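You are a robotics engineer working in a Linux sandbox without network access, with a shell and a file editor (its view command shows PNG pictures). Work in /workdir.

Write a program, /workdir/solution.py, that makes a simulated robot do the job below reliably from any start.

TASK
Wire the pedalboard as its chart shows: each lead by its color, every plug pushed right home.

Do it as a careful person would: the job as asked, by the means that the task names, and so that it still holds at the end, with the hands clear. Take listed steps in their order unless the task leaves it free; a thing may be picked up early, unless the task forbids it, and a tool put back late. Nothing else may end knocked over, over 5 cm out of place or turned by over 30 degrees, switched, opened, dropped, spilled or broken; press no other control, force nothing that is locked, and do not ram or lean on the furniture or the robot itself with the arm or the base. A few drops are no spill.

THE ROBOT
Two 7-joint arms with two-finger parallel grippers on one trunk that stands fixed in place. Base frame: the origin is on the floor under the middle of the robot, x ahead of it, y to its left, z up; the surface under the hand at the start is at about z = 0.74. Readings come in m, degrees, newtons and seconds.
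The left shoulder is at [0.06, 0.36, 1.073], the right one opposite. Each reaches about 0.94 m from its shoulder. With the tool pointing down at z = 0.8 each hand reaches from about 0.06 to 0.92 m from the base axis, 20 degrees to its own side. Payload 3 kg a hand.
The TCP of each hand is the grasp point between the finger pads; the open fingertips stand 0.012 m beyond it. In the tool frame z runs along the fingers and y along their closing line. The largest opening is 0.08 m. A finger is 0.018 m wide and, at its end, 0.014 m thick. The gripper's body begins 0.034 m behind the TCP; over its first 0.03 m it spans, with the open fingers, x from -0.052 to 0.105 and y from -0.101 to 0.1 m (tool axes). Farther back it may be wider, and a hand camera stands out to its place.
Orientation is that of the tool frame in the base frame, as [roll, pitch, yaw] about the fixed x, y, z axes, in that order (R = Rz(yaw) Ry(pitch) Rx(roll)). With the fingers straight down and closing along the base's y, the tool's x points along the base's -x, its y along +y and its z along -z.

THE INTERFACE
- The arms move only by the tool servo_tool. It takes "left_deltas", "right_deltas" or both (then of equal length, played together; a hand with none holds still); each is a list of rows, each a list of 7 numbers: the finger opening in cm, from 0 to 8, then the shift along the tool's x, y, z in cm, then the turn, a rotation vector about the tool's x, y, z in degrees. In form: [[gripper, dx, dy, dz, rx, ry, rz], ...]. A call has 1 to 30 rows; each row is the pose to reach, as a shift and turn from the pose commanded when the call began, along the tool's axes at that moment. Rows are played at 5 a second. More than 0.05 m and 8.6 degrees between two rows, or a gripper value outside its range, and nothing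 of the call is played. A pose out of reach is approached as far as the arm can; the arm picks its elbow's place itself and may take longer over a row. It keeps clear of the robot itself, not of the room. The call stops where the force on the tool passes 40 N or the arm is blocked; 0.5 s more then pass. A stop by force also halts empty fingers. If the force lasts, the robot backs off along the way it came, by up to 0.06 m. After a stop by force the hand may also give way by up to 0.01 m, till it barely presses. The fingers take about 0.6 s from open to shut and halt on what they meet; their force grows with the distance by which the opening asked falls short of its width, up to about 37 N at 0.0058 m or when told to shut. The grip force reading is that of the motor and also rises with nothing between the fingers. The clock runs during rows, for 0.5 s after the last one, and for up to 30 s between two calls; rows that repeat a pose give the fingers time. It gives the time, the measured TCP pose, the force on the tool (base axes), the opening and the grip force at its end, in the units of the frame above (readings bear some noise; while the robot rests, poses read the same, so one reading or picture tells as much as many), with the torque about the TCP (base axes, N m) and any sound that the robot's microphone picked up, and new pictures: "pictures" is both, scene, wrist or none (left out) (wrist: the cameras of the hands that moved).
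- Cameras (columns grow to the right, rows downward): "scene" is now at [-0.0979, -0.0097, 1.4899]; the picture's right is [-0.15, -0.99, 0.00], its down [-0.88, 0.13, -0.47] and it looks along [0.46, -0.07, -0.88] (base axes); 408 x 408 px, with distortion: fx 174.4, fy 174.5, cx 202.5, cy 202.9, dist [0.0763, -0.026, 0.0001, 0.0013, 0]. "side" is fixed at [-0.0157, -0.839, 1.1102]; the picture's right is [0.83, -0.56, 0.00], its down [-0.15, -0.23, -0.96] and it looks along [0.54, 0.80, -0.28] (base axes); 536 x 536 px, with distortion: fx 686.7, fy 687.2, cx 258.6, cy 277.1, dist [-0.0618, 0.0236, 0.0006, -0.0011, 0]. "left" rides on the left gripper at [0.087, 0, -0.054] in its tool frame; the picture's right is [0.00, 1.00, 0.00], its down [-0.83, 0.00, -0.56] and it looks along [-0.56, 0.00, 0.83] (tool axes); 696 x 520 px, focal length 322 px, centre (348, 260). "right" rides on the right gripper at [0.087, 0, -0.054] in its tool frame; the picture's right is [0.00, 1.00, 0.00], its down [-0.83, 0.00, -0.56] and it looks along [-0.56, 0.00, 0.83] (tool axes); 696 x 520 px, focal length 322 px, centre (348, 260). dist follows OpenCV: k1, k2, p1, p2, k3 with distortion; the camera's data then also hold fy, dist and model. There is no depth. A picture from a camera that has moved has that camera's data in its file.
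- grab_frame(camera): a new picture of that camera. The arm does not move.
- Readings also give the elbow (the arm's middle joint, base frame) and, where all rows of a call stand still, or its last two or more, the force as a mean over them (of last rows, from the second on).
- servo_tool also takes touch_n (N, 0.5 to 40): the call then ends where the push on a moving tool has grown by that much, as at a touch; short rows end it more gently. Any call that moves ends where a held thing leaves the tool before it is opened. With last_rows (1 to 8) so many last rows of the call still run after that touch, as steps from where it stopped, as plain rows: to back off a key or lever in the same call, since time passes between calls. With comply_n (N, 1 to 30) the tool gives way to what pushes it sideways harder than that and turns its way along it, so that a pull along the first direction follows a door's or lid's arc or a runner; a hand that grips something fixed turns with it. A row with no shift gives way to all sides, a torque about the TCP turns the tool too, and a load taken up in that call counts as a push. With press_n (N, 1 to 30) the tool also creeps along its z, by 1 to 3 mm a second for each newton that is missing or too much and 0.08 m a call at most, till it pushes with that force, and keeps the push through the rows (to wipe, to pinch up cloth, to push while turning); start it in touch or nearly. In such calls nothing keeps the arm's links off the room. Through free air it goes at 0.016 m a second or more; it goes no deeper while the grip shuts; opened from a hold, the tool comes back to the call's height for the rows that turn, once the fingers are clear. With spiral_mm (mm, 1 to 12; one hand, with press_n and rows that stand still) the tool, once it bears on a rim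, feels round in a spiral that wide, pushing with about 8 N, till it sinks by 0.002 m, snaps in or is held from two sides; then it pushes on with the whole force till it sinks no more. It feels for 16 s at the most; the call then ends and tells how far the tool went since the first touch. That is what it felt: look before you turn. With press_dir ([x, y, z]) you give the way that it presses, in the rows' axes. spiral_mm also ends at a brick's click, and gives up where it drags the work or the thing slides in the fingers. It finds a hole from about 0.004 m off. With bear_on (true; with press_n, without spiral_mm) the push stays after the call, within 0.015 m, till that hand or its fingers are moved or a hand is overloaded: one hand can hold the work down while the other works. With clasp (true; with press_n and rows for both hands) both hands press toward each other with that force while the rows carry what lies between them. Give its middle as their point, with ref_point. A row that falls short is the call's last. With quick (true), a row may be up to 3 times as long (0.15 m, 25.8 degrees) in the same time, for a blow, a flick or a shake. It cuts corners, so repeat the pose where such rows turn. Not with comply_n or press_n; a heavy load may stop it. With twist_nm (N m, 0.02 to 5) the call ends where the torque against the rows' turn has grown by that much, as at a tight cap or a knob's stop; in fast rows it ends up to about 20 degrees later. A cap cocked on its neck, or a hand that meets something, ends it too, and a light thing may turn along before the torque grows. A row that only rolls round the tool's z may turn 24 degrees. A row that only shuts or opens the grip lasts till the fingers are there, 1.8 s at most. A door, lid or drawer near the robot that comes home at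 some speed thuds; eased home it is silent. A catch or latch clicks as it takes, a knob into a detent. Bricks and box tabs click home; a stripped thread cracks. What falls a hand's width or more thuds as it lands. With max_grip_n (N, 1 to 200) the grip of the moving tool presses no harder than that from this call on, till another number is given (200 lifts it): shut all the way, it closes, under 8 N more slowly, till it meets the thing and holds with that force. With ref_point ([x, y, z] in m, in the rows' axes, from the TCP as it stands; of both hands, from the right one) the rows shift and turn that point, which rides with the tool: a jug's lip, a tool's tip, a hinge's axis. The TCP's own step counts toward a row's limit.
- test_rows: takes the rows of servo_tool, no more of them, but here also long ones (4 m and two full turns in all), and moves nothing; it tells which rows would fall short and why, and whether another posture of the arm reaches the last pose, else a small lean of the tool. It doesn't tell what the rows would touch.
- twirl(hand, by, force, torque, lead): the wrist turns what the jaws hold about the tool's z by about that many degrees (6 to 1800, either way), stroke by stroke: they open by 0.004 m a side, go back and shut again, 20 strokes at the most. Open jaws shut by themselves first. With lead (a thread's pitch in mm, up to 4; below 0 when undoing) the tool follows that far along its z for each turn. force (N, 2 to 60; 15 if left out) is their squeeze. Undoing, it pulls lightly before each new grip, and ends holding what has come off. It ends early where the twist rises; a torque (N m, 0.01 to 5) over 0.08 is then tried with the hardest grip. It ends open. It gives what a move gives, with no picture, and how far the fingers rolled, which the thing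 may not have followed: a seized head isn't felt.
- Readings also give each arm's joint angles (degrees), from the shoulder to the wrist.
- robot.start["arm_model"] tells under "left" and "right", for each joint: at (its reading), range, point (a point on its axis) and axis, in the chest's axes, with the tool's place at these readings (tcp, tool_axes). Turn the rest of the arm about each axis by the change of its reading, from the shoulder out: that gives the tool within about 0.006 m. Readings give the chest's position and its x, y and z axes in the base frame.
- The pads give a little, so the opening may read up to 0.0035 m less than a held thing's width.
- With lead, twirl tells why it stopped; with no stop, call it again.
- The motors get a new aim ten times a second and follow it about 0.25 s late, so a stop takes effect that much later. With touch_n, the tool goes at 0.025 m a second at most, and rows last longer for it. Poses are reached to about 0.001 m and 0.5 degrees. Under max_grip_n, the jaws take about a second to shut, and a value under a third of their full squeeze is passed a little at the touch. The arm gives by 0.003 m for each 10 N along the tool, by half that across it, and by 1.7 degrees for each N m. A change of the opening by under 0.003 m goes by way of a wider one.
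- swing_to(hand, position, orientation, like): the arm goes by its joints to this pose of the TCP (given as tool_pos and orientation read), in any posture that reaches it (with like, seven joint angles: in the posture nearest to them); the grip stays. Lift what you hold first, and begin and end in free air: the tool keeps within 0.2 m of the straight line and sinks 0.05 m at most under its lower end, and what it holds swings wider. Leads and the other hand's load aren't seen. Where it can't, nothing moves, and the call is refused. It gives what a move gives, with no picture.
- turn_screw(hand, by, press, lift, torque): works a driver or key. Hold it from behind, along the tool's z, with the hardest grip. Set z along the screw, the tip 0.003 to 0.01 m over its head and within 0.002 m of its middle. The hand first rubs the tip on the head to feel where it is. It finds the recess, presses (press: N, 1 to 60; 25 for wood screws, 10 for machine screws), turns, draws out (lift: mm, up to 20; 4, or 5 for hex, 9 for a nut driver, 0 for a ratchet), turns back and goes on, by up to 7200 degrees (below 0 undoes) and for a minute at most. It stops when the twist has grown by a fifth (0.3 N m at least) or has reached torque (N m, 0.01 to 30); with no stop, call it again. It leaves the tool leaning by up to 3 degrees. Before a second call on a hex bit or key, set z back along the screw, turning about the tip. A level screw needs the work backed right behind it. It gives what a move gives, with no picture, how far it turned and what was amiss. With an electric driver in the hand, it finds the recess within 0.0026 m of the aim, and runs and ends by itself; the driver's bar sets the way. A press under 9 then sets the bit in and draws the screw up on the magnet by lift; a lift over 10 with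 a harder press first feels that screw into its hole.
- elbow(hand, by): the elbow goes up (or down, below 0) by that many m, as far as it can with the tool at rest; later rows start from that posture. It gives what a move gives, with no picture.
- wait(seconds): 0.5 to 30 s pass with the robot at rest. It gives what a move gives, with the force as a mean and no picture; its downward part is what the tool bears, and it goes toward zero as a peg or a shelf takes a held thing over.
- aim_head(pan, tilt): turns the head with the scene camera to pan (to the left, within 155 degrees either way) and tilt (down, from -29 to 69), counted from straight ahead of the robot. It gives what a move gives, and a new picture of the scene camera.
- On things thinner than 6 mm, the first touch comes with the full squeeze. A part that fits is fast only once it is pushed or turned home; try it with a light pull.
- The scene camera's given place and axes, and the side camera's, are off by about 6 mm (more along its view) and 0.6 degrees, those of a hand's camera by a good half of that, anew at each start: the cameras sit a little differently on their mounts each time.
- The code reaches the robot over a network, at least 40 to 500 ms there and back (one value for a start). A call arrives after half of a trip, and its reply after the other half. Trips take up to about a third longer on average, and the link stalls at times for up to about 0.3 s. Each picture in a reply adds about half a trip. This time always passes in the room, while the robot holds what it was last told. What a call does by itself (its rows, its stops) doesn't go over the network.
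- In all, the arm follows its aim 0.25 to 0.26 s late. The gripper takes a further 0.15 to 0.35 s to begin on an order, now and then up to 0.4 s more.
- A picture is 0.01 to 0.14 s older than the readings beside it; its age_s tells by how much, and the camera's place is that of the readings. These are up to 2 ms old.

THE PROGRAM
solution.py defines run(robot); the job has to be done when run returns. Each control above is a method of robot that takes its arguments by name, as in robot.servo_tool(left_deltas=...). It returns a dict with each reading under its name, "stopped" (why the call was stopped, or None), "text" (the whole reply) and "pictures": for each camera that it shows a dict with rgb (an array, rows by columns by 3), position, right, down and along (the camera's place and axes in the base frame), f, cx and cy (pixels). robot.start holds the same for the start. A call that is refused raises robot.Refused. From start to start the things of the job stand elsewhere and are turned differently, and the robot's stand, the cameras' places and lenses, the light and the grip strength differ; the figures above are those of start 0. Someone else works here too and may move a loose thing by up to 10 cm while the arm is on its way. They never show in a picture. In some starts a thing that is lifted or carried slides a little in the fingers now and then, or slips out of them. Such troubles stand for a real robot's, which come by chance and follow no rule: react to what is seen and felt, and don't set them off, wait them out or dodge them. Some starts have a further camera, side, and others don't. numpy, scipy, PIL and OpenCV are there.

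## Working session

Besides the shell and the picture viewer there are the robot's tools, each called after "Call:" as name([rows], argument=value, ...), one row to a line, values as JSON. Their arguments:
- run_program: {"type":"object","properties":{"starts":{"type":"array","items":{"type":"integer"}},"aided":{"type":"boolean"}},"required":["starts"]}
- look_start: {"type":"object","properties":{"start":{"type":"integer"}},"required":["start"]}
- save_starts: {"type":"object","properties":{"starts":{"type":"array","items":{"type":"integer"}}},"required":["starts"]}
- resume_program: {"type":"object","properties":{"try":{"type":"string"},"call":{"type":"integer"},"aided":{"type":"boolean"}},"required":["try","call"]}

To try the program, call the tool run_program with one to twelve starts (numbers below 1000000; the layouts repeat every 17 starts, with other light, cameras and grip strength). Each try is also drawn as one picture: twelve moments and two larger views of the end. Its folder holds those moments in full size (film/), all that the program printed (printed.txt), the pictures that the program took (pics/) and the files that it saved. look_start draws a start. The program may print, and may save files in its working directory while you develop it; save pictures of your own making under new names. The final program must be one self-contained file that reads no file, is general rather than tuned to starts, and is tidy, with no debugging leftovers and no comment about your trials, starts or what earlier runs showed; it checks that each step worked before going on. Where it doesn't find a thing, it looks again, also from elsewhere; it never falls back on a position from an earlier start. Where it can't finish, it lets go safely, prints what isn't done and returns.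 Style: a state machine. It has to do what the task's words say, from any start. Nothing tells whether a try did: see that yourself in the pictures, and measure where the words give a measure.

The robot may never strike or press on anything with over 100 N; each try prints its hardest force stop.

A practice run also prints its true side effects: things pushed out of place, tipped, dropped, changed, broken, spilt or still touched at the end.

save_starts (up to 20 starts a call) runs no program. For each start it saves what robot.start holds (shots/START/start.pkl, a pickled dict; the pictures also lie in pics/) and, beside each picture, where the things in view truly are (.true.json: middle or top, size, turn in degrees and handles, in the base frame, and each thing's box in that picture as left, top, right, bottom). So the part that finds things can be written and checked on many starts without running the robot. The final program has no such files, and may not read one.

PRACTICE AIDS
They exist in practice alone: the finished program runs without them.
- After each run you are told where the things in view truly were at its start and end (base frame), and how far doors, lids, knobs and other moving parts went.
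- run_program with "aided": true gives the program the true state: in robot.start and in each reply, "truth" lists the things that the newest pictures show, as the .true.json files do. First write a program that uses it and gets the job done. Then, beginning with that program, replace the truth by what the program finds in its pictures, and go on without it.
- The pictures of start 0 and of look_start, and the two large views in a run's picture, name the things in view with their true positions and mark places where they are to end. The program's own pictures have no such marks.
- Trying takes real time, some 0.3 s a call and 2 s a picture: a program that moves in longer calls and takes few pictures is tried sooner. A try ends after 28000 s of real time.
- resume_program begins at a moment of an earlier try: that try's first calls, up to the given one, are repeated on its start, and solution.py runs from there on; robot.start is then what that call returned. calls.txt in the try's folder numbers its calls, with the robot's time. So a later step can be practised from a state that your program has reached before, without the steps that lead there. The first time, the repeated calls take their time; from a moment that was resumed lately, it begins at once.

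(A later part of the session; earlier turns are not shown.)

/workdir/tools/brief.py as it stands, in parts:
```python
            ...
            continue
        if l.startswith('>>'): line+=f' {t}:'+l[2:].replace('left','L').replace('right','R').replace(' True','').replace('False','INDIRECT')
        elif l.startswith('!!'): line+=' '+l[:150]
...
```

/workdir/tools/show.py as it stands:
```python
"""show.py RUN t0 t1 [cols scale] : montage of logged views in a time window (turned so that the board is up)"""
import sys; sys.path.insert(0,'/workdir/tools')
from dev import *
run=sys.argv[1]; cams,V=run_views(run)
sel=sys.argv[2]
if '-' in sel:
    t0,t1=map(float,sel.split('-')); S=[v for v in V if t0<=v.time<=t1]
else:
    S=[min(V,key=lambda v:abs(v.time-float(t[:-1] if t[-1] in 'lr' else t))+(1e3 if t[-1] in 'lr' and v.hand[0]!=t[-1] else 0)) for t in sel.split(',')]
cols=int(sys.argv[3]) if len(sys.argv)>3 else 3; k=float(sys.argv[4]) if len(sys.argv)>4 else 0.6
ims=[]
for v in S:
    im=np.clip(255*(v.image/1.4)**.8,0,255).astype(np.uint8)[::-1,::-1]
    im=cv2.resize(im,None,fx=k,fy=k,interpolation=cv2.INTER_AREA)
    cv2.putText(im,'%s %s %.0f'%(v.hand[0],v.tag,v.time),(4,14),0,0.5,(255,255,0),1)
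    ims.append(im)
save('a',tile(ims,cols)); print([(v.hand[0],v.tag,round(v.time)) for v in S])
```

```bash
cd /workdir; for s in 26 27; do echo "=== $s"; python3 tools/brief.py 017_start$s | sed 's/ fit\[body/ f[/; s/skew/sk/g; s/tilt/t/g; s/open/o/g; s/behind/b/g; s/cost/c/g; s/ f\[[^]]*\]//; s/ h[56]//; s/ p0//; s/INDIRECT/IND/; s/ h([^)]*)[.0-9]*//g' | cut -c1-260; done
```

```text
=== 26
##### 017_start26
 62: L purple 9 (d65 y-291 yaw-89 s0.88) [body sk24 t4 o35 b1 z16 c3.8] shut 9.8 spiral 9.1 [-6. 0.7 -0.] snap P10/15
 155: L purple 5 (d68 y70 h7 yaw7 s1.00) [body sk0 t4 o25 b2 z15 c0.0] shut 10.0 spiral 9.8 [-6.2 1.2 1.3] snap P10/18
 224: R red 6 (d125 y36 h7 yaw97 s0.94) [body sk0 t4 o19 b2 z15 c0.9] shut 10.1 spiral 8.2 [-5.5 -1.7 1.2] snap P10/13
 311: R red 12 (d87 y-327 yaw-61 s0.93) [body sk0 t4 o25 b2 z14 c0.0] shut 9.5 spiral 9.3 [-6.4 -2.4 0.8] snap P10/18
 378: L green 10 (d112 y178 yaw96 s0.93) [body sk0 t4 o27 b2 z14 c0.1] shut 12.2 P31/12*
 seats{9: 1.8} 460: L green 11 IND (d80 y-141 h7 yaw16 s0.75) [body sk0 t14 o27 b2 z16 c0.3] shut 11.7 LAY_DOWN PUT_BACK FAILED
 seats{9: 2.0} 510: R green 11 IND (d86 y-137 h7 yaw21 s0.74) [body sk-12 t4 o32 b2 z15 c0.6] down True [-0.3 0.4 13.2] [-1.3 0.2 1.8] FAILED
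 544: L green 11 IND (d84 y-135 yaw26 s0.65) [body sk-24 t14 o38 b1 z15 c1.8] shut 12.1 LAY_DOWN PUT_BACK FAILED
 594: L blue 8 (d142 y-177 h7 yaw-84 s0.82) [body sk51 t4 o55 b-5 z15 c2.3] shut 12.1 P31/11*
 seats{9: 2.0} 667: L blue 4 (d174 y174 h7 yaw84 s0.99) [body sk0 t4 o21 b2 z15 c0.6] shut 12.4 P30/21*
 seats{9: 1.8} 735: R white 7 (d161 y-347 h7 yaw-83 s0.97) [body sk0 t4 o25 b2 z15 c0.0] down True [-0.8 0.5 -0.7] [0. 0.7 0.6] shut 9.8 P10/17*
 seats{9: 2.0, 6: 2.0} 814: R white 3 (d165 y9 yaw57 s0.98) [body sk51 t4 o52 b-1 z14 c2.1] shut 9.7 P10/20*
 seats{9: 2.0, 6: 2.0, 7: 1.8} 882: L orange 1 (d217 y160 yaw89 s1.00) [body sk0 t4 o27 b2 z14 c0.0] shut 12.3 P31/18*
 952: L orange 2 (d237 y140 h7 yaw-156 s1.00) [body sk-51 t4 o52 b-1 z15 c2.1] shut 12.4 P31/16*
 seats{9: 1.8} 1026: R green 11 IND (d99 y-134 h7 yaw61 s0.67) [body sk12 t4 o32 b6 z15 c7.5] down True [-0. 0.9 10.8] [0.8 -0.3 1.3] FAILED
 seats{9: 1.8} 1060: R green 11 IND (d94 y-129 yaw49 s0.76) [body sk34 t4 o44 b-3 z16 c14.1] shut 12.4 lifted False 12.4 over 0.39 [2.1 0.2 -2.8] PUT_BACK FAILED risen False over 0.39 risen False over 0.46 risen False over 0.33 risen False over 0.05 risen Fals
 seats{9: 4.3, 5: 2.0} 1134: L purple 9 (d16 y-118 h45 yaw0 s0.00) [seated sk0 t4 o16 b3 z49 c0.0] shut 9.8 P12/10 P12/18 P13/24
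 seats{5: 1.8} 1177: L green 11 IND (d99 y-131 h7 yaw33 s0.69) [body sk34 t4 o44 b1 z18 c8.9] FAILED
 seats{5: 1.8} 1202: R green 11 IND (d99 y-131 h7 yaw33 s0.69) [body sk0 t4 o27 b-2 z18 c9.4] shut 11.8 lifted False 11.8 over 0.71 [0.8 0.1 -1.2] PUT_BACK FAILED risen False over 0.50 risen False over 0.27 risen False over 0.27 risen False over 0.29
 seats{9: 4.0, 5: 2.5} 1272: L purple 9 (d16 y-118 h45 yaw0 s0.00) [seated sk0 t4 o16 b3 z49 c0.0] shut 9.8 P11/20*
 seats{5: 2.0} 1322: L green 11 IND (d98 y-134 h7 yaw41 s0.89) [body sk24 t4 o32 b5 z15 c1.9] shut 12.3 lifted False 12.3 over 0.00 [2.3 0.2 -3.] PUT_BACK FAILED risen False over 0.58 risen False over 0.81 risen False over 0.71 risen False over 0.14
 seats{5: 2.0, 9: 3.5} 1393: L purple 9 (d15 y-118 h47 yaw0 s0.00) [seated sk0 t4 o16 b3 z51 c0.0] shut 9.7 P11/10 P11/18 P12/25
 seats{5: 1.8} 1431: R green 11 IND (d95 y-132 h7 yaw36 s0.90) [body sk-34 t24 o44 b5 z17 c2.7] shut 13.5 lifted False 13.3 over 0.00 [-0.9 2.4 -0.3] PUT_BACK FAILED risen False over 0.00 risen False over 0.03
 seats{5: 2.0, 6: 1.8} 1490: L green 11 IND (d101 y-131 yaw34 s0.72) [body sk51 t4 o52 b-1 z16 c9.6] shut 12.0 LAY_DOWN PUT_BACK FAILED risen False over 0.07 risen False over 0.61 risen False over 0.57
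 seats{5: 2.0, 9: 3.3} 1556: R green 11 IND (d97 y-130 h7 yaw33 s0.74) [body sk12 t4 o32 b6 z15 c3.7] shut 12.1 LAY_DOWN place [-160. -285.] -90.0 2.9 conveyed False 12.1 [3.9 0. -3.5] PUT_BACK FAILED risen False over 0.73 risen False over 0.98 risen False ove
 seats{5: None, 9: None} 1623: L green 11 IND (d100 y-126 yaw29 s0.79) [body sk-24 t14 o38 b1 z15 c8.0] shut 12.4 LAY_DOWN PUT_BACK FAILED
 seats{5: None, 9: None} !! jack 9 is empty 1673: R green 11 IND (d98 y-123 h7 yaw27 s0.90) [body sk-34 t24 o44 b1 z17 c2.4] down True [2. 1.3 11.] [0.4 -0.3 3.7] FAILED
 seats{5: None} 1708: L green 11 IND (d92 y-125 yaw19 s0.81) [body sk24 t14 o38 b-3 z15 c1.5] shut 12.4 LAY_DOWN PUT_BACK FAILED
 seats{5: None, 7: 1.8} 1761: L green 11 IND (d97 y-122 h7 yaw6 s0.74) [body sk34 t4 o44 b-3 z15 c1.7] shut 12.7 LAY_DOWN PUT_BACK FAILED
 seats{5: None} 1813: L green 11 IND (d95 y-118 h7 yaw7 s0.84) [body sk0 t14 o27 b-2 z16 c0.6] shut 12.3 LAY_DOWN PUT_BACK FAILED
 seats{5: None} 1863: R green 11 IND (d95 y-118 h7 yaw16 s0.78) [body sk0 t4 o27 b-2 z15 c0.3] down True [1.3 -0.6 -0.6] [-0.1 -0.6 0.] shut 12.4 LAY_DOWN place [-160. -285.] -90.0 2.9 conveyed False 12.4 [2.7 -1.3 -2.4] PUT_BACK FAILED
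 seats{5: None} 1920: R green 11 IND (d117 y-107 yaw54 s0.76) [body sk12 t4 o32 b2 z14 c0.8] down True [0.1 -0. 11.] [1.9 -1.5 2.6] FAILED
 seats{5: None} 1955: R green 11 IND (d115 y-114 yaw69 s0.88) [body sk0 t4 o27 b2 z14 c0.4] shut 12.3 LAY_DOWN place [-160. -285.] -90.0 2.9 conveyed False 12.3 [3.8 -1.5 -2.8] PUT_BACK FAILED
 seats{5: None, 6: 1.8} 2009: L green 11 IND (d116 y-106 yaw49 s0.81) [body sk12 t4 o32 b-2 z14 c0.8] down True [1.2 -3.1 2.9] [0.9 -0.7 2.5] shut 3.9 LAY_DOWN PUT_BACK FAILED
 end 2051
=== 27
##### 017_start27
 66: L purple 9 (d72 y-297 yaw-95 s0.89) [body sk12 t4 o29 b2 z14 c0.5] shut 10.0 P10/17*
 162: L purple 5 (d76 y58 yaw-15 s1.00) [body sk0 t4 o25 b2 z17 c2.5] shut 10.3 P10/16*
 225: L green 11 IND (d73 y-29 yaw-91 s0.95) [rake sk0 t24 o0 b83 z16 c5.0] cable 0.78 [0. 0. 0.] RAKE
 265: L green 10 (d77 y184 yaw58 s0.89) [body sk24 t4 o38 b1 z14 c1.2] down True [-1.3 -0.2 5.5] [-0.6 0.6 0.9] shut 12.2 LAY_DOWN place [-130. 195.] 70.0 2.2
 318: L green 10 (d125 y203 yaw75 s0.87) [body sk0 t4 o27 b2 z14 c0.0] shut 12.7 P31/15*
 403: L red 6 (d129 y263 yaw92 s1.00) [body sk0 t4 o25 b2 z14 c0.0] shut 10.1 P10/21*
 495: L green 11 IND (d87 y-60 yaw41 s0.95) [body sk12 t4 o32 b6 z14 c1.0] shut 12.2 LAY_DOWN PUT_BACK FAILED
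 545: R green 11 IND (d85 y-61 yaw39 s1.00) [body sk34 t4 o44 b1 z14 c1.4] shut 12.8 LAY_DOWN place [-150. -270.] -90.0 3.4 conveyed False 12.7 [2.9 1.2 -1.5] PUT_BACK FAILED
 seats{5: 2.8} 600: L purple 5 (d14 y38 h46 yaw0 s0.00) [seated sk0 t4 o16 b3 z50 c0.0] shut 9.9 P10/18 P11/24
 640: L green 11 IND (d81 y-63 yaw28 s0.99) [body sk0 t14 o27 b-2 z16 c1.0] shut 12.8 LAY_DOWN PUT_BACK FAILED
 692: L red 12 (d118 y-110 yaw-75 s0.85) [body sk43 t4 o44 b-0 z17 c4.6] down True [-0. 0.2 0.5] [0.1 0.3 1.6] shut 9.8 spiral 5.1 [-7.3 0.3 -0.1] snap P11/11 risen False over 0.00
 jacks [[0, 1, 2, 3, 4], [8, 11]] 0.33 [2.4 -0.9 0.1] 0.48 772: L blue 8 (d139 y-175 yaw-96 s0.89) [body sk12 t4 o32 b-2 z14 c0.7] shut 12.4 P31/17*
 847: L blue 4 (d172 y180 yaw92 s1.00) [body sk0 t4 o27 b2 z14 c0.0] shut 12.3 P31/14*
 917: L white 7 (d192 y-226 yaw-94 s0.95) [body sk0 t4 o25 b2 z14 c0.0] shut 9.8 P11/18*
 1001: L white 3 (d192 y149 yaw66 s1.00) [body sk64 t4 o68 b-3 z14 c2.6] shut 10.1 P10/20*
 1072: L orange 1 (d212 y194 yaw90 s1.00) [body sk0 t4 o27 b2 z14 c0.0] shut 12.6 spiral 11.7 [-6.4 -1.2 -0.] P30/18*
 1147: R orange 2 IND (d247 y182 yaw186 s1.00) [body sk-24 t4 o38 b1 z14 c1.0] shut 12.6 LAY_DOWN place [-170. 75.] -90.0 1.7
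 1212: L orange 2 (d176 y65 yaw-107 s0.99) [body sk0 t4 o27 b2 z14 c0.0] shut 12.6 P30/18*
 seats{9: None, 10: None, 8: None, 4: None, 3: None, 2: None}
 seats{9: None, 10: None, 8: None, 4: None, 3: None, 2: None}
 end 1325
```

```bash
cd /workdir; grep -n -B12 -A6 "99" runs/017_start32/log.txt | grep -B12 -A6 "99 N\|99\.[0-9] N" | cut -c1-330 | head -50; ls runs/017_start32; grep -n "99" runs/017_start32/calls.txt | head
```

```text
711-   order ['green']
712-   green 11 (d115 y20 h6 yaw-300 p0 s0.93) 0.0 [body skew24 tilt4 open38 behind5 z17 cost16.2]
713-== approach t=1989
714-  >> right green 11 False (d115 y20 h6 yaw60 p0 s0.93) [body skew24 tilt4 open38 behind5 z17 cost16.2]
715:== measure_plug t=1998
716-   fit (d116 y15 h13 yaw59 p-10 s0.91) [body skew24 tilt-5 open38 behind5 z18 cost11.2]
717-== take t=2003
718-   down False [0.  0.5 0.8] [2.4 0.4 0.5]
719-   shut 12.7 [ 6.2  0.   4.2 -5. ] [ 2.9 -2.1  1.5]
720-== lift t=2014
721-   lifted False 12.4 over 0.00 [ 3.1 -3.6  0.2]
722-== put_back t=2016
723:   !! move failed in move put_back stopped in row 1 (right hand): the force on the tool passed its limit at 99 N (the readings are from after the stop); the commanded pose is now the measured one {'right': array([-1.3,  0.3, -0.7,  0.5,  0.1, -0.4])} {'right': array([ 46.,  34.,   2., 121.,  -1.,  30.,  13.])}
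724-== failed t=2022
725-== withdraw t=2022
726-   risen False over 0.00
727-   risen False over 0.01
728-   risen False over 0.00
729-   risen False over 0.05
calls.txt
film
film.png
log.txt
model.pkl
pics
printed.txt
solution.py
views.pkl
34:34 99.6 s servo_tool
69:69 199.2 s servo_tool
99:99 291.0 s servo_tool
103:103 299.8 s servo_tool
195:195 599.6 s servo_tool
199:199 617.5 s servo_tool
228:228 699.6 s servo_tool
293:293 899.9 s swing_to
299:299 913.2 s servo_tool
327:327 991.2 s servo_tool
```

```bash
cd /workdir; grep -n "^6[5-9][0-9] 20[0-4]" runs/017_start32/calls.txt | head -20; python3 tools/show.py 017_start32 1995-2035 3 0.6; cat runs/017_start32/printed.txt | tail -20; grep -h "passed its limit" runs/01[5-7]*/log.txt | cut -c1-150
```

```text
663:663 2002.7 s servo_tool
664:664 2006.0 s servo_tool
665:665 2008.7 s servo_tool
666:666 2011.5 s servo_tool
667:667 2014.2 s servo_tool
668:668 2015.8 s servo_tool
669:669 2018.0 s servo_tool
670:670 2019.1 s servo_tool
671:671 2021.5 s servo_tool
672:672 2026.0 s servo_tool
673:673 2027.7 s servo_tool
674:674 2029.3 s servo_tool
675:675 2031.2 s servo_tool
676:676 2033.5 s servo_tool
677:677 2035.0 s servo_tool
678:678 2036.8 s servo_tool
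679:679 2039.0 s servo_tool
680:680 2040.6 s servo_tool
681:681 2042.6 s servo_tool
682:682 2044.8 s servo_tool
[('r', 'measure_plug', 2000), ('r', 'measure_plug', 2003), ('r', 'lift', 2016), ('r', 'withdraw', 2026), ('r', 'withdraw', 2031)]
Not done: the orange lead's plug was not seen to be right home in the jack fuzz out.
Not done: the orange lead's plug was not seen to be right home in the jack tremolo in.
Not done: the blue lead's plug was not seen to be right home in the jack tremolo out.
Not done: the blue lead's plug was not seen to be right home in the jack chorus in.
Not done: the green lead's plug was not seen to be right home in the jack chorus out.
Not done: the green lead's plug is not in the jack delay in.
Not done: the white lead's plug was not seen to be right home in the jack tremolo DC.
Not done: the white lead's plug was not seen to be right home in the jack 18 V.
Not done: the purple lead's plug was not seen to be right home in the jack 9 V.
Not done: the purple lead's plug was not seen to be right home in the jack chorus DC.
Not done: the red lead's plug was not seen to be right home in the jack 12 V.
Not done: the red lead's plug was not seen to be right home in the jack delay DC.
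   !! move failed in move withdraw stopped in row 2 (left hand): the force on the tool passed its limit at 40 N (the readings are from after the stop)
   !! move failed in move withdraw stopped in row 2 (left hand): the force on the tool passed its limit at 40 N (the readings are from after the stop)
   !! move failed in move set_down stopped in row 1 (left hand): the force on the tool passed its limit at 40 N (the readings are from after the stop)
   !! move failed in move take stopped in row 1 (left hand): the force on the tool passed its limit at 40 N (the readings are from after the stop); th
   !! move failed in move withdraw stopped in row 2 (left hand): the force on the tool passed its limit at 40 N (the readings are from after the stop)
   !! move failed in move put_back stopped in row 1 (right hand): the force on the tool passed its limit at 99 N (the readings are from after the stop
```

View /workdir/view/a.png

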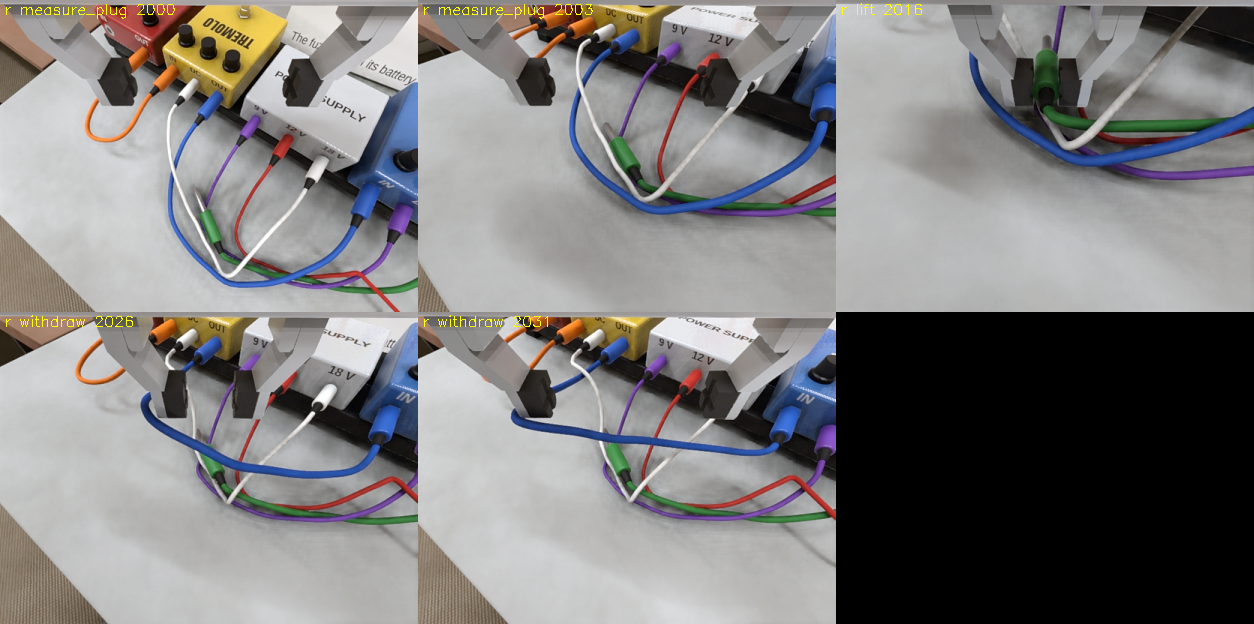

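```bash
cd /workdir; python3 tools/maps.py 017_start23 230-660 3 0.0016
```

```text
Traceback (most recent call last):
  File "/workdir/tools/maps.py", line 20, in <module>
    ims=[i for r in sys.argv[1].split(',') for i in maps(r,t0,t1,float(sys.argv[4])/1000 if len(sys.argv)>4 else 0.002)]
                                                    ~~~~^^^^^^^^^^^^^^^^^^^^^^^^^^^^^^^^^^^^^^^^^^^^^^^^^^^^^^^^^^^^^^^
  File "/workdir/tools/maps.py", line 16, in maps
    im=ortho(g,Board(*g[0].extra['board']),step); cv2.putText(im,'%s %d'%(run.split('start')[-1],t),(4,im.shape[0]-6),0,0.5,(255,255,0),2); ims.append(im)
  File "/workdir/tools/maps.py", line 5, in ortho
    pts=b.to_base(grid(np.arange(0.03,-0.30,-step),np.arange(0.38,-0.40,-step),[0.008-JACK_HEIGHT])[:,:,0])
                  ~~~~^^^^^^^^^^^^^^^^^^^^^^^^^^^^^^^^^^^^^^^^^^^^^^^^^^^^^^^^^^^^^^^^^^^^^^^^^^^^^
  File "/tmp/sol_dev.py", line 111, in grid
    return np.stack(np.meshgrid(*ranges, indexing="ij"), -1)
                    ~~~~~~~~~~~^^^^^^^^^^^^^^^^^^^^^^^^
numpy._core._exceptions._ArrayMemoryError: Unable to allocate 749. GiB for an array with shape (206250, 487500, 1) and data type float64
```

View /workdir/view/a.png

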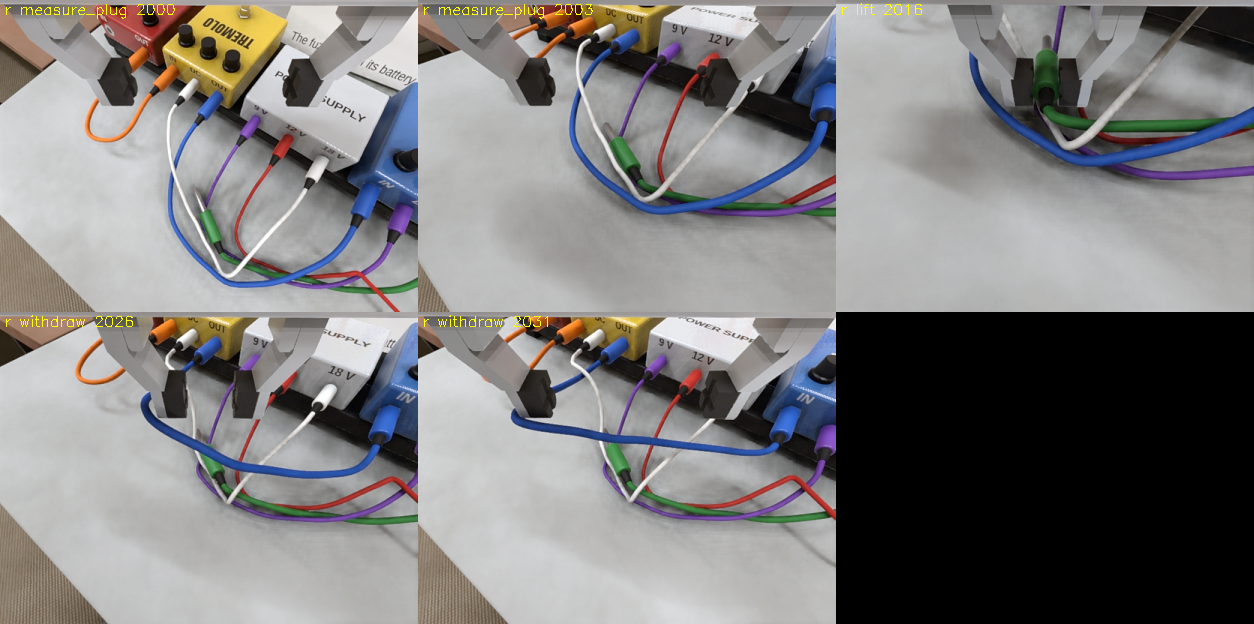

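```bash
cd /workdir; python3 tools/maps.py 017_start23 230-660 3 1.6
```

```text
(no output)
```

View /workdir/view/a.png

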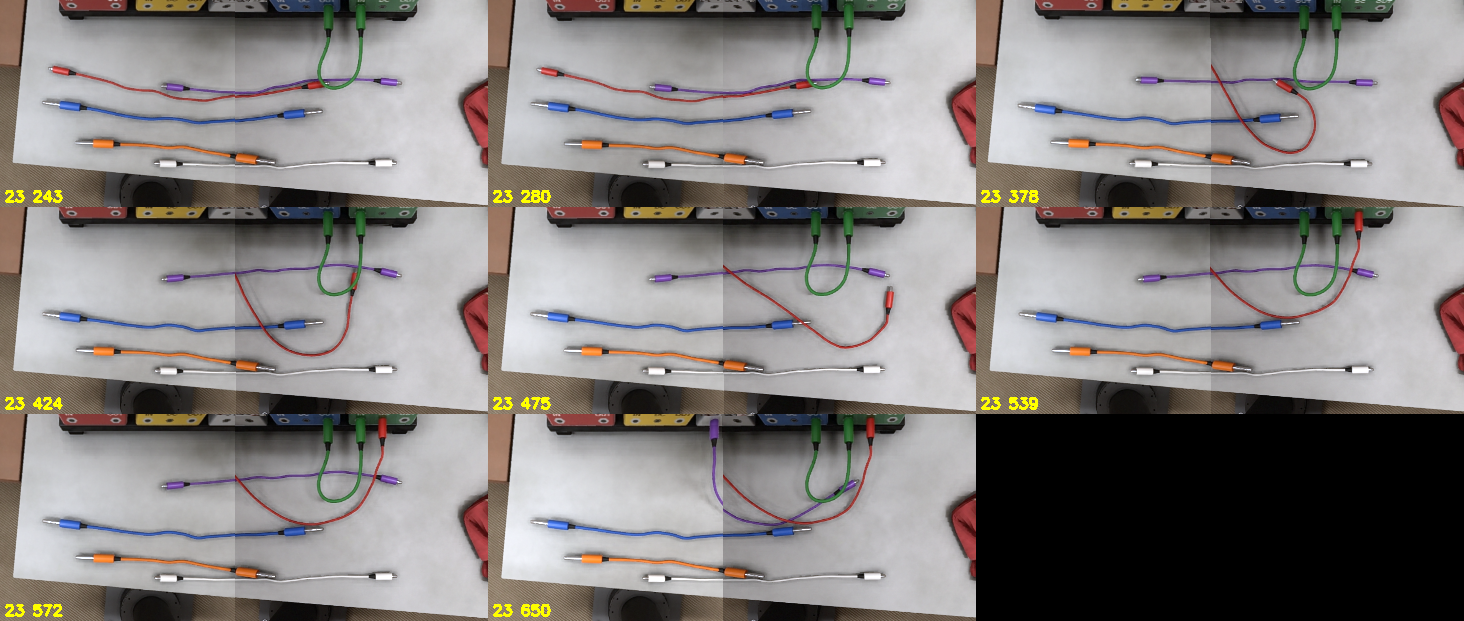

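```bash
cd /workdir; cat /tmp/tl.py; cat tools/dev.py; sed -n 20,34p runs/017_start23/log.txt | cut -c1-200; sed -n 100,135p runs/017_start23/log.txt | cut -c1-200
```

```text
import re,glob
for run in sorted(glob.glob('runs/01[45]_*')):
    txt=open(run+'/log.txt').read().split('== approach')
    for i,b in enumerate(txt[:-1]):
        m=re.search(r'>> (\w+) (\w+) (\d+) True (\(d\S+ y\S+) h\S+ (yaw\S+)',b); v=re.search(r'via (\[.*?\]) tail (\[.*?\]) (-?\d+) (\S+)',b)
        if m and v and 'snap' in b:
            for n in txt[i+1:i+3]:
                k=re.search(r'>> (\w+) %s (\d+) (\w+) (\(d\S+ y\S+) h\S+ (yaw\S+)'%m[2],n)
                if k and 'seated' not in n[:200]: print(run[5:].replace('start',''),m[2],m[3],m[4],m[5],'via',v[1],'pred',v[2],v[3],v[4],'got',k[4],k[5],k[3]); break
import sys,glob,pickle,json,time
import numpy as np
src=''.join(open(f).read() for f in sorted(glob.glob('/workdir/src/[a-y]_*.py')))
tail=open('/workdir/src/z_tail.py').read(); src+='\nnp.set_printoptions(precision=1, suppress=True, linewidth=200)\nQUIET=[False]\ndef dev(*a):\n    if not QUIET[0]: print(*a)\n'+tail[tail.index('def plug_text'):tail.index('_move_both = ')]
open('/tmp/sol_dev.py','w').write(src); sys.path.insert(0,'/tmp')
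from sol_dev import *
def old_views(path):
    L=pickle.load(open(path,'rb')); cams={}; V=[]
    for c in L:
        h=c['hand']
        if h not in cams: cams[h]=Camera(c,*c['tcp'])
        v=View(cams[h],c['rgb'],*c['tcp'],c['width']); v.hand=h; V.append(v)
    return cams,V
def save(name,im):
    if im.dtype!=np.uint8: im=np.clip(im*160,0,255).astype(np.uint8)
    cv2.imwrite('/workdir/view/'+name+'.png',im[:,:,::-1] if im.ndim==3 else im)
def tile(ims,cols):
    H=max(i.shape[0] for i in ims);W=max(i.shape[1] for i in ims)
    ims=[np.pad(i,((0,H-i.shape[0]),(0,W-i.shape[1]),(0,0))) for i in ims]
    while len(ims)%cols: ims.append(ims[0]*0)
    return np.vstack([np.hstack(ims[i:i+cols]) for i in range(0,len(ims),cols)])
def run_views(run,final=True):
    run=sorted(glob.glob(f'/workdir/runs/{run}*'),key=len)[0]
    L=pickle.load(open(run+'/views.pkl','rb')); files={}
    for f in glob.glob(run+'/pics/*.png'):
        if f.endswith(('left.png','right.png')):
            im=np.ascontiguousarray(cv2.imread(f)[:,:,::-1]); files[int(im.sum())]=(f,im)
    cams={};V=[]
    for c in L:
        h=c['hand']
        if h not in cams:
            k=Camera.__new__(Camera); k.f=322.4; k.centre=np.array([347.5,259.5]); k.given_place,k.given_axes=c['given']; k.white=c['white']; k.correct(c['error']); cams[h]=k
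        if final: cams[h].white=c['white']; cams[h].correct(c['error'])
    for c in L:
        f,im=files[c['sum']]
        v=View(cams[c['hand']],im,c['tcp'],c['axes'],c['opening']); v.hand=c['hand']; v.tag=c['tag']; v.file=f; v.time=c['time']; v.extra=c.get('extra',{}); V.append(v)
    return cams,V
def draw_plug(im,v,p,col=(0,255,255),k=1):
    a,b=v.project(np.array([p.root,p.tip]))*k
    cv2.line(im,tuple(map(int,a)),tuple(map(int,b)),col,1); cv2.circle(im,tuple(map(int,b)),3,col,1)
def held_pose(v,held):
    a,d,p=held; c=v.tcp+v.axes@[-a,0,d]; ax=v.axes@np.array([-np.cos(np.radians(p)),0,-np.sin(np.radians(p))]); return c,ax
def zoom(v,shape,c,ax,k=5,half=(34,60),gain=None,col=(0,255,255)):
    u=v.project(c+ax*0.002); x0,y0=int(u[0])-half[0],int(u[1])-half[1]-8
    im=np.pad(v.rgb,((200,200),(200,200),(0,0)))[y0+200:y0+2*half[1]+200,x0+200:x0+2*half[0]+200].astype(np.float32)/v.camera.white
    im=np.clip(255*(im/1.2)**.7,0,255).astype(np.uint8)
    im=cv2.resize(im,None,fx=k,fy=k,interpolation=cv2.INTER_CUBIC)
    n=unit(np.cross(ax,UP)); m=np.cross(ax,n); t=np.linspace(0,2*np.pi,24)[:,None]; h=shape.body/2
    for s,r in ((h,shape.radius),(-h,shape.radius),(-h,shape.cone_radius),(-h-shape.cone,shape.cable_radius),(h+shape.pin,shape.pin_radius)):
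        for p in (v.project(c+s*ax+r*(np.cos(t)*n+np.sin(t)*m))-[x0,y0]+.5)*k: cv2.circle(im,(int(p[0]),int(p[1])),1,col,-1)
    return np.ascontiguousarray(im[::-1,::-1])
   down False [ 0.6  0.4 -0.5] [-0.2  0.   0.7]
== rake t=76
== withdraw t=80
   risen True over 0.01
== survey t=86
   jacks [[0, 1, 2, 3, 4, 5], [7, 8, 9, 10, 11, 12, 13]] 0.31 [ 0.  -0.2  0.3] 0.07
   seats {}
   order ['green', 'red', 'purple', 'blue', 'orange', 'white']
   green 10 (d110 y25 h5 yaw-97 p0 s0.99) 8.7 [body skew0 tilt4 open27 behind2 z16 cost1.9]
   green 11 (d110 y25 h5 yaw-97 p0 s0.99) 4.0 [body skew0 tilt4 open27 behind2 z16 cost1.9]
   green 10 (d66 y247 h5 yaw76 p0 s0.92) 7.8 None
   green 11 (d66 y247 h5 yaw76 p0 s0.92) 8.0 None
== approach t=94
  >> left green 11 True (d110 y25 h5 yaw-97 p0 s0.99) [body skew0 tilt4 open27 behind2 z16 cost1.9]
== measure_plug t=102
   jacks [[0, 1, 2, 3, 4, 5], [7, 8, 9, 12, 13]] 0.32 [-0.3 -0.1  0.4] 0.12
   seats {11: -0.2, 10: -0.2}
   order ['red', 'purple', 'blue', 'orange', 'white']
   red 6 (d105 y-128 h5 yaw-82 p0 s1.00) 6.9 [body skew-24 tilt4 open35 behind5 z16 cost8.7]
   red 12 (d105 y-128 h5 yaw-82 p0 s1.00) 2.6 [body skew-24 tilt4 open35 behind5 z16 cost8.7]
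   red 6 (d83 y283 h5 yaw78 p0 s1.00) 6.0 [body skew-34 tilt4 open39 behind1 z14 cost1.4]
   red 12 (d83 y283 h5 yaw78 p0 s1.00) 42.0 [body skew-34 tilt4 open39 behind1 z14 cost1.4]
== approach t=280
  >> right red 6 True (d83 y283 h5 yaw78 p0 s1.00) [body skew-43 tilt4 open44 behind-0 z14 cost1.7]
== measure_plug t=289
   fit (d83 y283 h5 yaw79 p0 s1.00) [body skew-34 tilt4 open39 behind1 z14 cost1.4]
== take t=293
   down False [ 0.3 -0.4 -0.4] [ 0.3 -0.2  0.4]
   shut 9.8 [ 2.3  0.   7.9 -4.1] [ 0.1 -0.2  0.3]
== lift t=304
   lifted True 9.8 over 0.00 [0.1 0.  0.4]
   hold [-1.3 -0.1  7.7 -2.6] 0.93
== carry t=309
   via [-200.  -200.   314.5] tail [ -70.6 -289.7] -16 0.73 0.10
   conveyed True 9.8 [-0.3 -0.1  0.4]
== line_up t=348
   jacks [[3, 4, 8, 9]] 0.30 [ 0.3 -0.2  0.2] 0.35
   hold [-1.8 -0.1  7.3 -2.2] 0.80
== enter t=351
   push 8.0 [4.4 0.1 1.1] [-6.2 -3.1  1.9]  False
== push_home t=359
   push 30.0 [ 9.5 -0.   0.5] [-23.4  -3.6   8.5] snap False
== release t=365
== withdraw t=366
   risen True over 0.01
== survey t=371
   jacks [[0, 1, 2, 3, 4, 5], [7, 8, 9, 12, 13]] 0.40 [-0.2  0.1  0.3] -0.46
   seats {11: -0.5, 10: -0.2, 6: 1.3}
   order ['red', 'purple', 'blue', 'orange', 'white']
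   red 12 (d106 y-113 h5 yaw-300 p0 s1.00) 0.0 [body skew-12 tilt14 open29 behind2 z15 cost4.4]
== approach t=378
```

```bash
cd /workdir; cat src/d_plugs.py; python3 tools/show.py 017_start19 660-682 3 0.8
```

```text
# ---------------------------------------------------------------- finding plugs

@dataclass(frozen=True, eq=False)
class Plug:
    """The middle of a plug's body and the way that its pin points."""
    colour: str
    centre: np.ndarray
    yaw: float
    pitch: float = 0.0
    score: float = 0.0

    @property
    def shape(self):
        return LEAD_SHAPE[self.colour]

    @property
    def axis(self):
        return direction(self.yaw, self.pitch)

    def along(self, distance):
        return self.centre + np.multiply.outer(distance, self.axis)

    @property
    def tip(self):
        return self.along(self.shape.body / 2 + self.shape.pin)

    @property
    def root(self):
        return self.along(-self.shape.body / 2 - self.shape.cone)

    def same_as(self, other):
        return (self.colour == other.colour and np.linalg.norm(self.centre - other.centre) < 0.025
                and abs(wrap(self.yaw - other.yaw)) < 60)


class Shades:
    """A picture's pixels sorted into the leads' colours, black and bare table."""

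    def __init__(self, view, board, plugged):
        self.view, self.board, self.plugged = view, board, plugged
        self.image = cv2.GaussianBlur(view.image, (0, 0), 0.6)
        light = self.image.mean(-1)
        self.chroma = np.ptp(self.image, axis=-1) / np.maximum(self.image.max(-1), 0.2)
        self.contrast = light / self.table_light(light)
        self.black = ramp(self.image.max(-1), 0.42, 0.24) * ramp(np.ptp(self.image, axis=-1), 0.17, 0.09)

    def table_light(self, light):
        """How bright the bare table is, or would be, at each pixel."""
        coarse = light[3::6, 3::6]
        grey = ((self.chroma < 0.14) & (light > 0.35) & (self.view.free > 0))[3::6, 3::6].astype(np.float32)
        size = 2 * int(np.clip(1.6 / (self.view.eye[2] - TABLE_Z), 5, 14)) + 1
        filled = (cv2.GaussianBlur(coarse * grey, (0, 0), size / 3) + 1e-3) / (cv2.GaussianBlur(grey, (0, 0), size / 3) + 1e-3)
        return cv2.resize(ndimage.percentile_filter(np.where(grey > 0, coarse, filled), 72, size), light.shape[::-1])

    @remembered
    def share(self, colour):
        if colour == "white":
            return ramp(self.contrast, 1.01, 1.11) * ramp(self.chroma, 0.25, 0.15)
        return colour_share(self.image, colour)

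    def cable(self, colour):
        """How surely each pixel shows a cable of this colour beside the board. A white one shows as a thin light line."""
        if colour != "white":
            return ramp(self.share(colour), 0.3, 0.8) * self.beside_board
        size = 2 * int(np.clip(1.3 / (self.view.eye[2] - TABLE_Z), 3, 12)) + 1
        line = cv2.morphologyEx(self.contrast, cv2.MORPH_TOPHAT, disc(size))
        return ramp(line, 0.08, 0.18) * ramp(self.chroma, 0.25, 0.15) * ramp(self.contrast, 0.8, 0.98) * self.beside_board

    def plug_scores(self, colour, centres, axes):
        """How well the picture shows a plug at each of these poses, from 0 to 1."""
        shape, view = LEAD_SHAPE[colour], self.view
        across = unit(np.cross(axes, centres - view.eye))

        def mean(image, alongs, sides):
            a, b = grid(alongs, sides).reshape(-1, 2).T[:, None, :, None]
            pixels = view.project(centres[:, None] + a * axes[:, None] + b * across[:, None])
            return lookup(image * view.free, pixels).mean(1)

        share, half, radius = self.share(colour), shape.body / 2, shape.radius
        length = np.linspace(-0.8, 0.8, 6) * half
        body = mean(share, length, np.array([-0.65, 0.0, 0.65]) * radius)
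        beside = mean(share, length, np.array([-1.5, 1.5]) * radius)
        ahead = mean(share, [half + 0.005], np.array([-0.8, 0.8]) * radius)
        cone = mean(self.black, -half - np.array([0.0035, 0.0055, 0.0075]), np.array([-0.4, 0.4]) * shape.cone_radius)
        cable = mean(share, -half - shape.cone - np.array([0.003, 0.006, 0.009]), [0.0])
        return np.clip(body - 0.5 * beside - 0.15 * ahead, 0, 1) * (0.3 + 0.55 * cone + 0.15 * cable)

    def outline_scores(self, colour, centres, axes):
        """How sharply the outlines of body and cone at each of these poses show, from -1 to 1."""
        shape, view = LEAD_SHAPE[colour], self.view
        sight = unit(centres - view.eye)
        across = unit(np.cross(axes, sight))
        ahead = np.cross(sight, across)
        lean = (axes * sight).sum(-1, keepdims=True)
        half, radius = shape.body / 2, shape.radius
        # Each entry: the place along the axis, sideways, and ahead as the camera sees it; the outward way.
        flanks = [(along * half, side * radius, 0.0, side, 0.0) for along in np.linspace(-0.8, 0.8, 7) for side in (-1, 1)]
        front = [(half, radius * np.sin(a), radius * np.cos(a), 0.5 * np.sin(a), np.cos(a)) for a in (-0.9, -0.7, 0.7, 0.9)]
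        back = [(-half, radius * np.sin(a), -radius * np.cos(a), 0.5 * np.sin(a), -np.cos(a)) for a in (-1.0, 1.0)]
        cone = [(-half - along * shape.cone, side * ((1 - along) * shape.cone_radius + along * shape.cable_radius), 0.0, side, 0.0)
                for along in (0.45, 0.65, 0.85) for side in (-1, 1)]
        ends = [(-half - shape.cone, 0.0, -shape.cable_radius, 0.0, -1.0), (-half, 0.0, shape.cone_radius, 0.0, 1.0)]

        def contrast(image, entries, ahead_sign=None):
            along, side, bulge, out_side, out_ahead = np.array(entries).T[:, None, :, None]
            bulge = bulge * (np.abs(lean) if ahead_sign is None else lean * ahead_sign)[:, None]
            points = centres[:, None] + along * axes[:, None] + side * across[:, None] + bulge * ahead[:, None]
            outward = out_side * across[:, None] + out_ahead * ahead[:, None]
            total = 0.0
            for step in (0.0005, 0.0012, 0.002):
                inner, outer = view.project(points - step * outward), view.project(points + step * outward)
                shown = lookup(view.free, inner) * lookup(view.free, outer)
                total = total + (lookup(image, inner) - lookup(image, outer)) * shown
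            return total.mean(1) / 3

        share = self.share(colour)
        return (0.4 * contrast(share, flanks) + 0.15 * contrast(share, front + back) + 0.25 * contrast(self.black, cone)
                + 0.1 * contrast(self.black, ends[:1], -1) + 0.1 * contrast(self.black, ends[1:], 1))

    def best_plug(self, colour, centre, shifts, yaws):
        """The best of the poses around `centre` on a level grid."""
        poses = grid(shifts, shifts, [0.0], yaws).reshape(-1, 4)
        centres = centre + poses[:, :3]
        scores = self.plug_scores(colour, centres, direction(poses[:, 3], 0 * poses[:, 3]).T)
        best = scores.argmax()
        return Plug(colour, centres[best], wrap(poses[best, 3]), 0.0, float(scores[best]))

    def chequer(self):
        """Points a millimetre apart on the table before the board, and their pixels."""
        points = self.board.to_base(grid(np.arange(-0.42, 0.0, 0.001), np.arange(-0.52, 0.52, 0.001), [0.006 - JACK_HEIGHT])[:, :, 0])
        return points.astype(np.float32), self.view.project(points).astype(np.float32)

    def plugs(self, colour):
        """The plugs of this colour that lie before the board."""
        shape = LEAD_SHAPE[colour]
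        points, pixels = self.chequer
        share = lookup(self.share(colour) * self.beside_board, pixels)
        spot = disc(int(1500 * shape.radius) | 1).astype(np.float32)
        thick = cv2.filter2D(share, -1, spot / spot.sum())
        labels, _ = ndimage.label(thick > 0.72)
        found = []
        for index, box in enumerate(ndimage.find_objects(labels), 1):
            spots = points[box][labels[box] == index]
            if 8 < len(spots) < 1500:
                rough = self.best_plug(colour, spots.mean(0), np.arange(-0.009, 0.0091, 0.003), np.arange(0.0, 360.0, 10.0))
                found.append(self.best_plug(colour, rough.centre, np.arange(-0.003, 0.0031, 0.00075),
                                            rough.yaw + np.arange(-9.0, 9.1, 1.5)))
        return [plug for plug in found if plug.score > 0.45]

    def beside_board(self):
        """0 where the picture shows the fingers, the pedals or a plug in its jack, else 1."""
        board, plugged, mask = self.board, self.plugged, self.view.free.copy()
        boxes = [grid([-0.004, 0.13], [-0.28, 0.28], [-0.022, PEDAL_TOP])]
        boxes += [grid([-JACKS[index][2].body - 0.002, 0.0], JACK_Y[index] + [-0.008, 0.008], [-0.007, 0.007]) for index in plugged]
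        for corners in boxes:
            pixels = np.clip(self.view.project(board.to_base(corners.reshape(-1, 3))), -1e5, 1e5)
            cv2.fillConvexPoly(mask, cv2.convexHull(pixels.astype(np.int32)), 0)
        return mask


def merge_plugs(plugs):
    """Keeps the clearest of the sightings that are of one and the same plug."""
    kept = []
    for plug in sorted(plugs, key=lambda plug: -plug.score):
        if not any(plug.same_as(other) for other in kept):
            kept.append(plug)
    return kept


def triangulate(plug, pictures):
    """The pose that fits all these pictures best, for a plug that was seen from above as if it lay flat."""
    def merits(poses, weight):
        centres, axes = poses[:, :3], direction(poses[:, 3], poses[:, 4]).T
        scores = [shades.outline_scores(plug.colour, centres, axes) + (weight and weight * shades.plug_scores(plug.colour, centres, axes))
                  for shades in pictures]
        lowest = centres[:, 2] - np.abs(axes[:, 2]) * plug.shape.body / 2 - plug.shape.radius
        return np.mean(scores, 0) - 20 * np.maximum(TABLE_Z - lowest, 0) - 0.001 * np.abs(poses[:, 4])

    sight = pictures[0].view.eye - plug.centre
    along, height, pitch = grid(np.arange(-0.004, 0.0041, 0.002), np.arange(0.0, 0.04, 0.002), np.arange(-42.0, 22.0, 7.0)).reshape(-1, 3).T
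    poses = np.c_[plug.along(along) + np.outer(height, sight / sight[2]), 0 * pitch + plug.yaw, pitch]
    pose = start = poses[merits(poses, 0.6).argmax()]
    spread = np.array([0.003, 0.003, 0.003, 6.0, 8.0])
    for size in (0.6, 0.6, 0.4, 0.4, 0.25, 0.25, 0.15, 0.15, 0.08):
        poses = pose + size * spread * grid(*[[0.0, -1.0, 1.0]] * 5).reshape(-1, 5)
        pose = poses[(merits(poses, 0.0) - 0.004 * (((poses - start) / spread) ** 2).sum(1)).argmax()]
    score = max(shades.plug_scores(plug.colour, pose[None, :3], direction(*pose[3:])[None])[0] for shades in pictures)
    return Plug(plug.colour, pose[:3], pose[3], pose[4], float(score))


def stands_out(views, board, jack):
    """How far the plug in this jack stands out of it, told by the ends of its black cone; None if it doesn't show."""
    shape, normal = JACKS[jack][2], board.axes[:, 0]
    outs = np.arange(-0.003, shape.pin + 0.003, 0.00025)
    gaps = np.array([0.0006, 0.0012, 0.0018, 0.0024])[:, None, None]
    rear = board.jack(jack) - np.outer(shape.body - SINKS_IN + outs, normal)
    for view in sorted(views, key=lambda view: np.linalg.norm(view.eye - rear[0])):
        facing = unit((view.eye - rear[0]) - (view.eye - rear[0]) @ normal * normal)
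        light, steps = np.sqrt(view.image.max(-1)), []
        for edge, sense in ((rear + shape.cone_radius * facing, 1), (rear - shape.cone * normal + shape.cable_radius * facing, -1)):
            (bright, shown), (dark, also) = (view.sample(edge + side * gaps * normal, light) for side in (sense, -sense))
            steps.append(((bright - dark) * shown * also).mean(0))
        best = np.sum(steps, 0).argmax()
        if min(step[best] for step in steps) > 0.06:
            return float(outs[best])
    return None
[('l', 'withdraw', 662), ('l', 'survey', 670), ('r', 'survey', 670), ('r', 'measure_cable', 680)]
```

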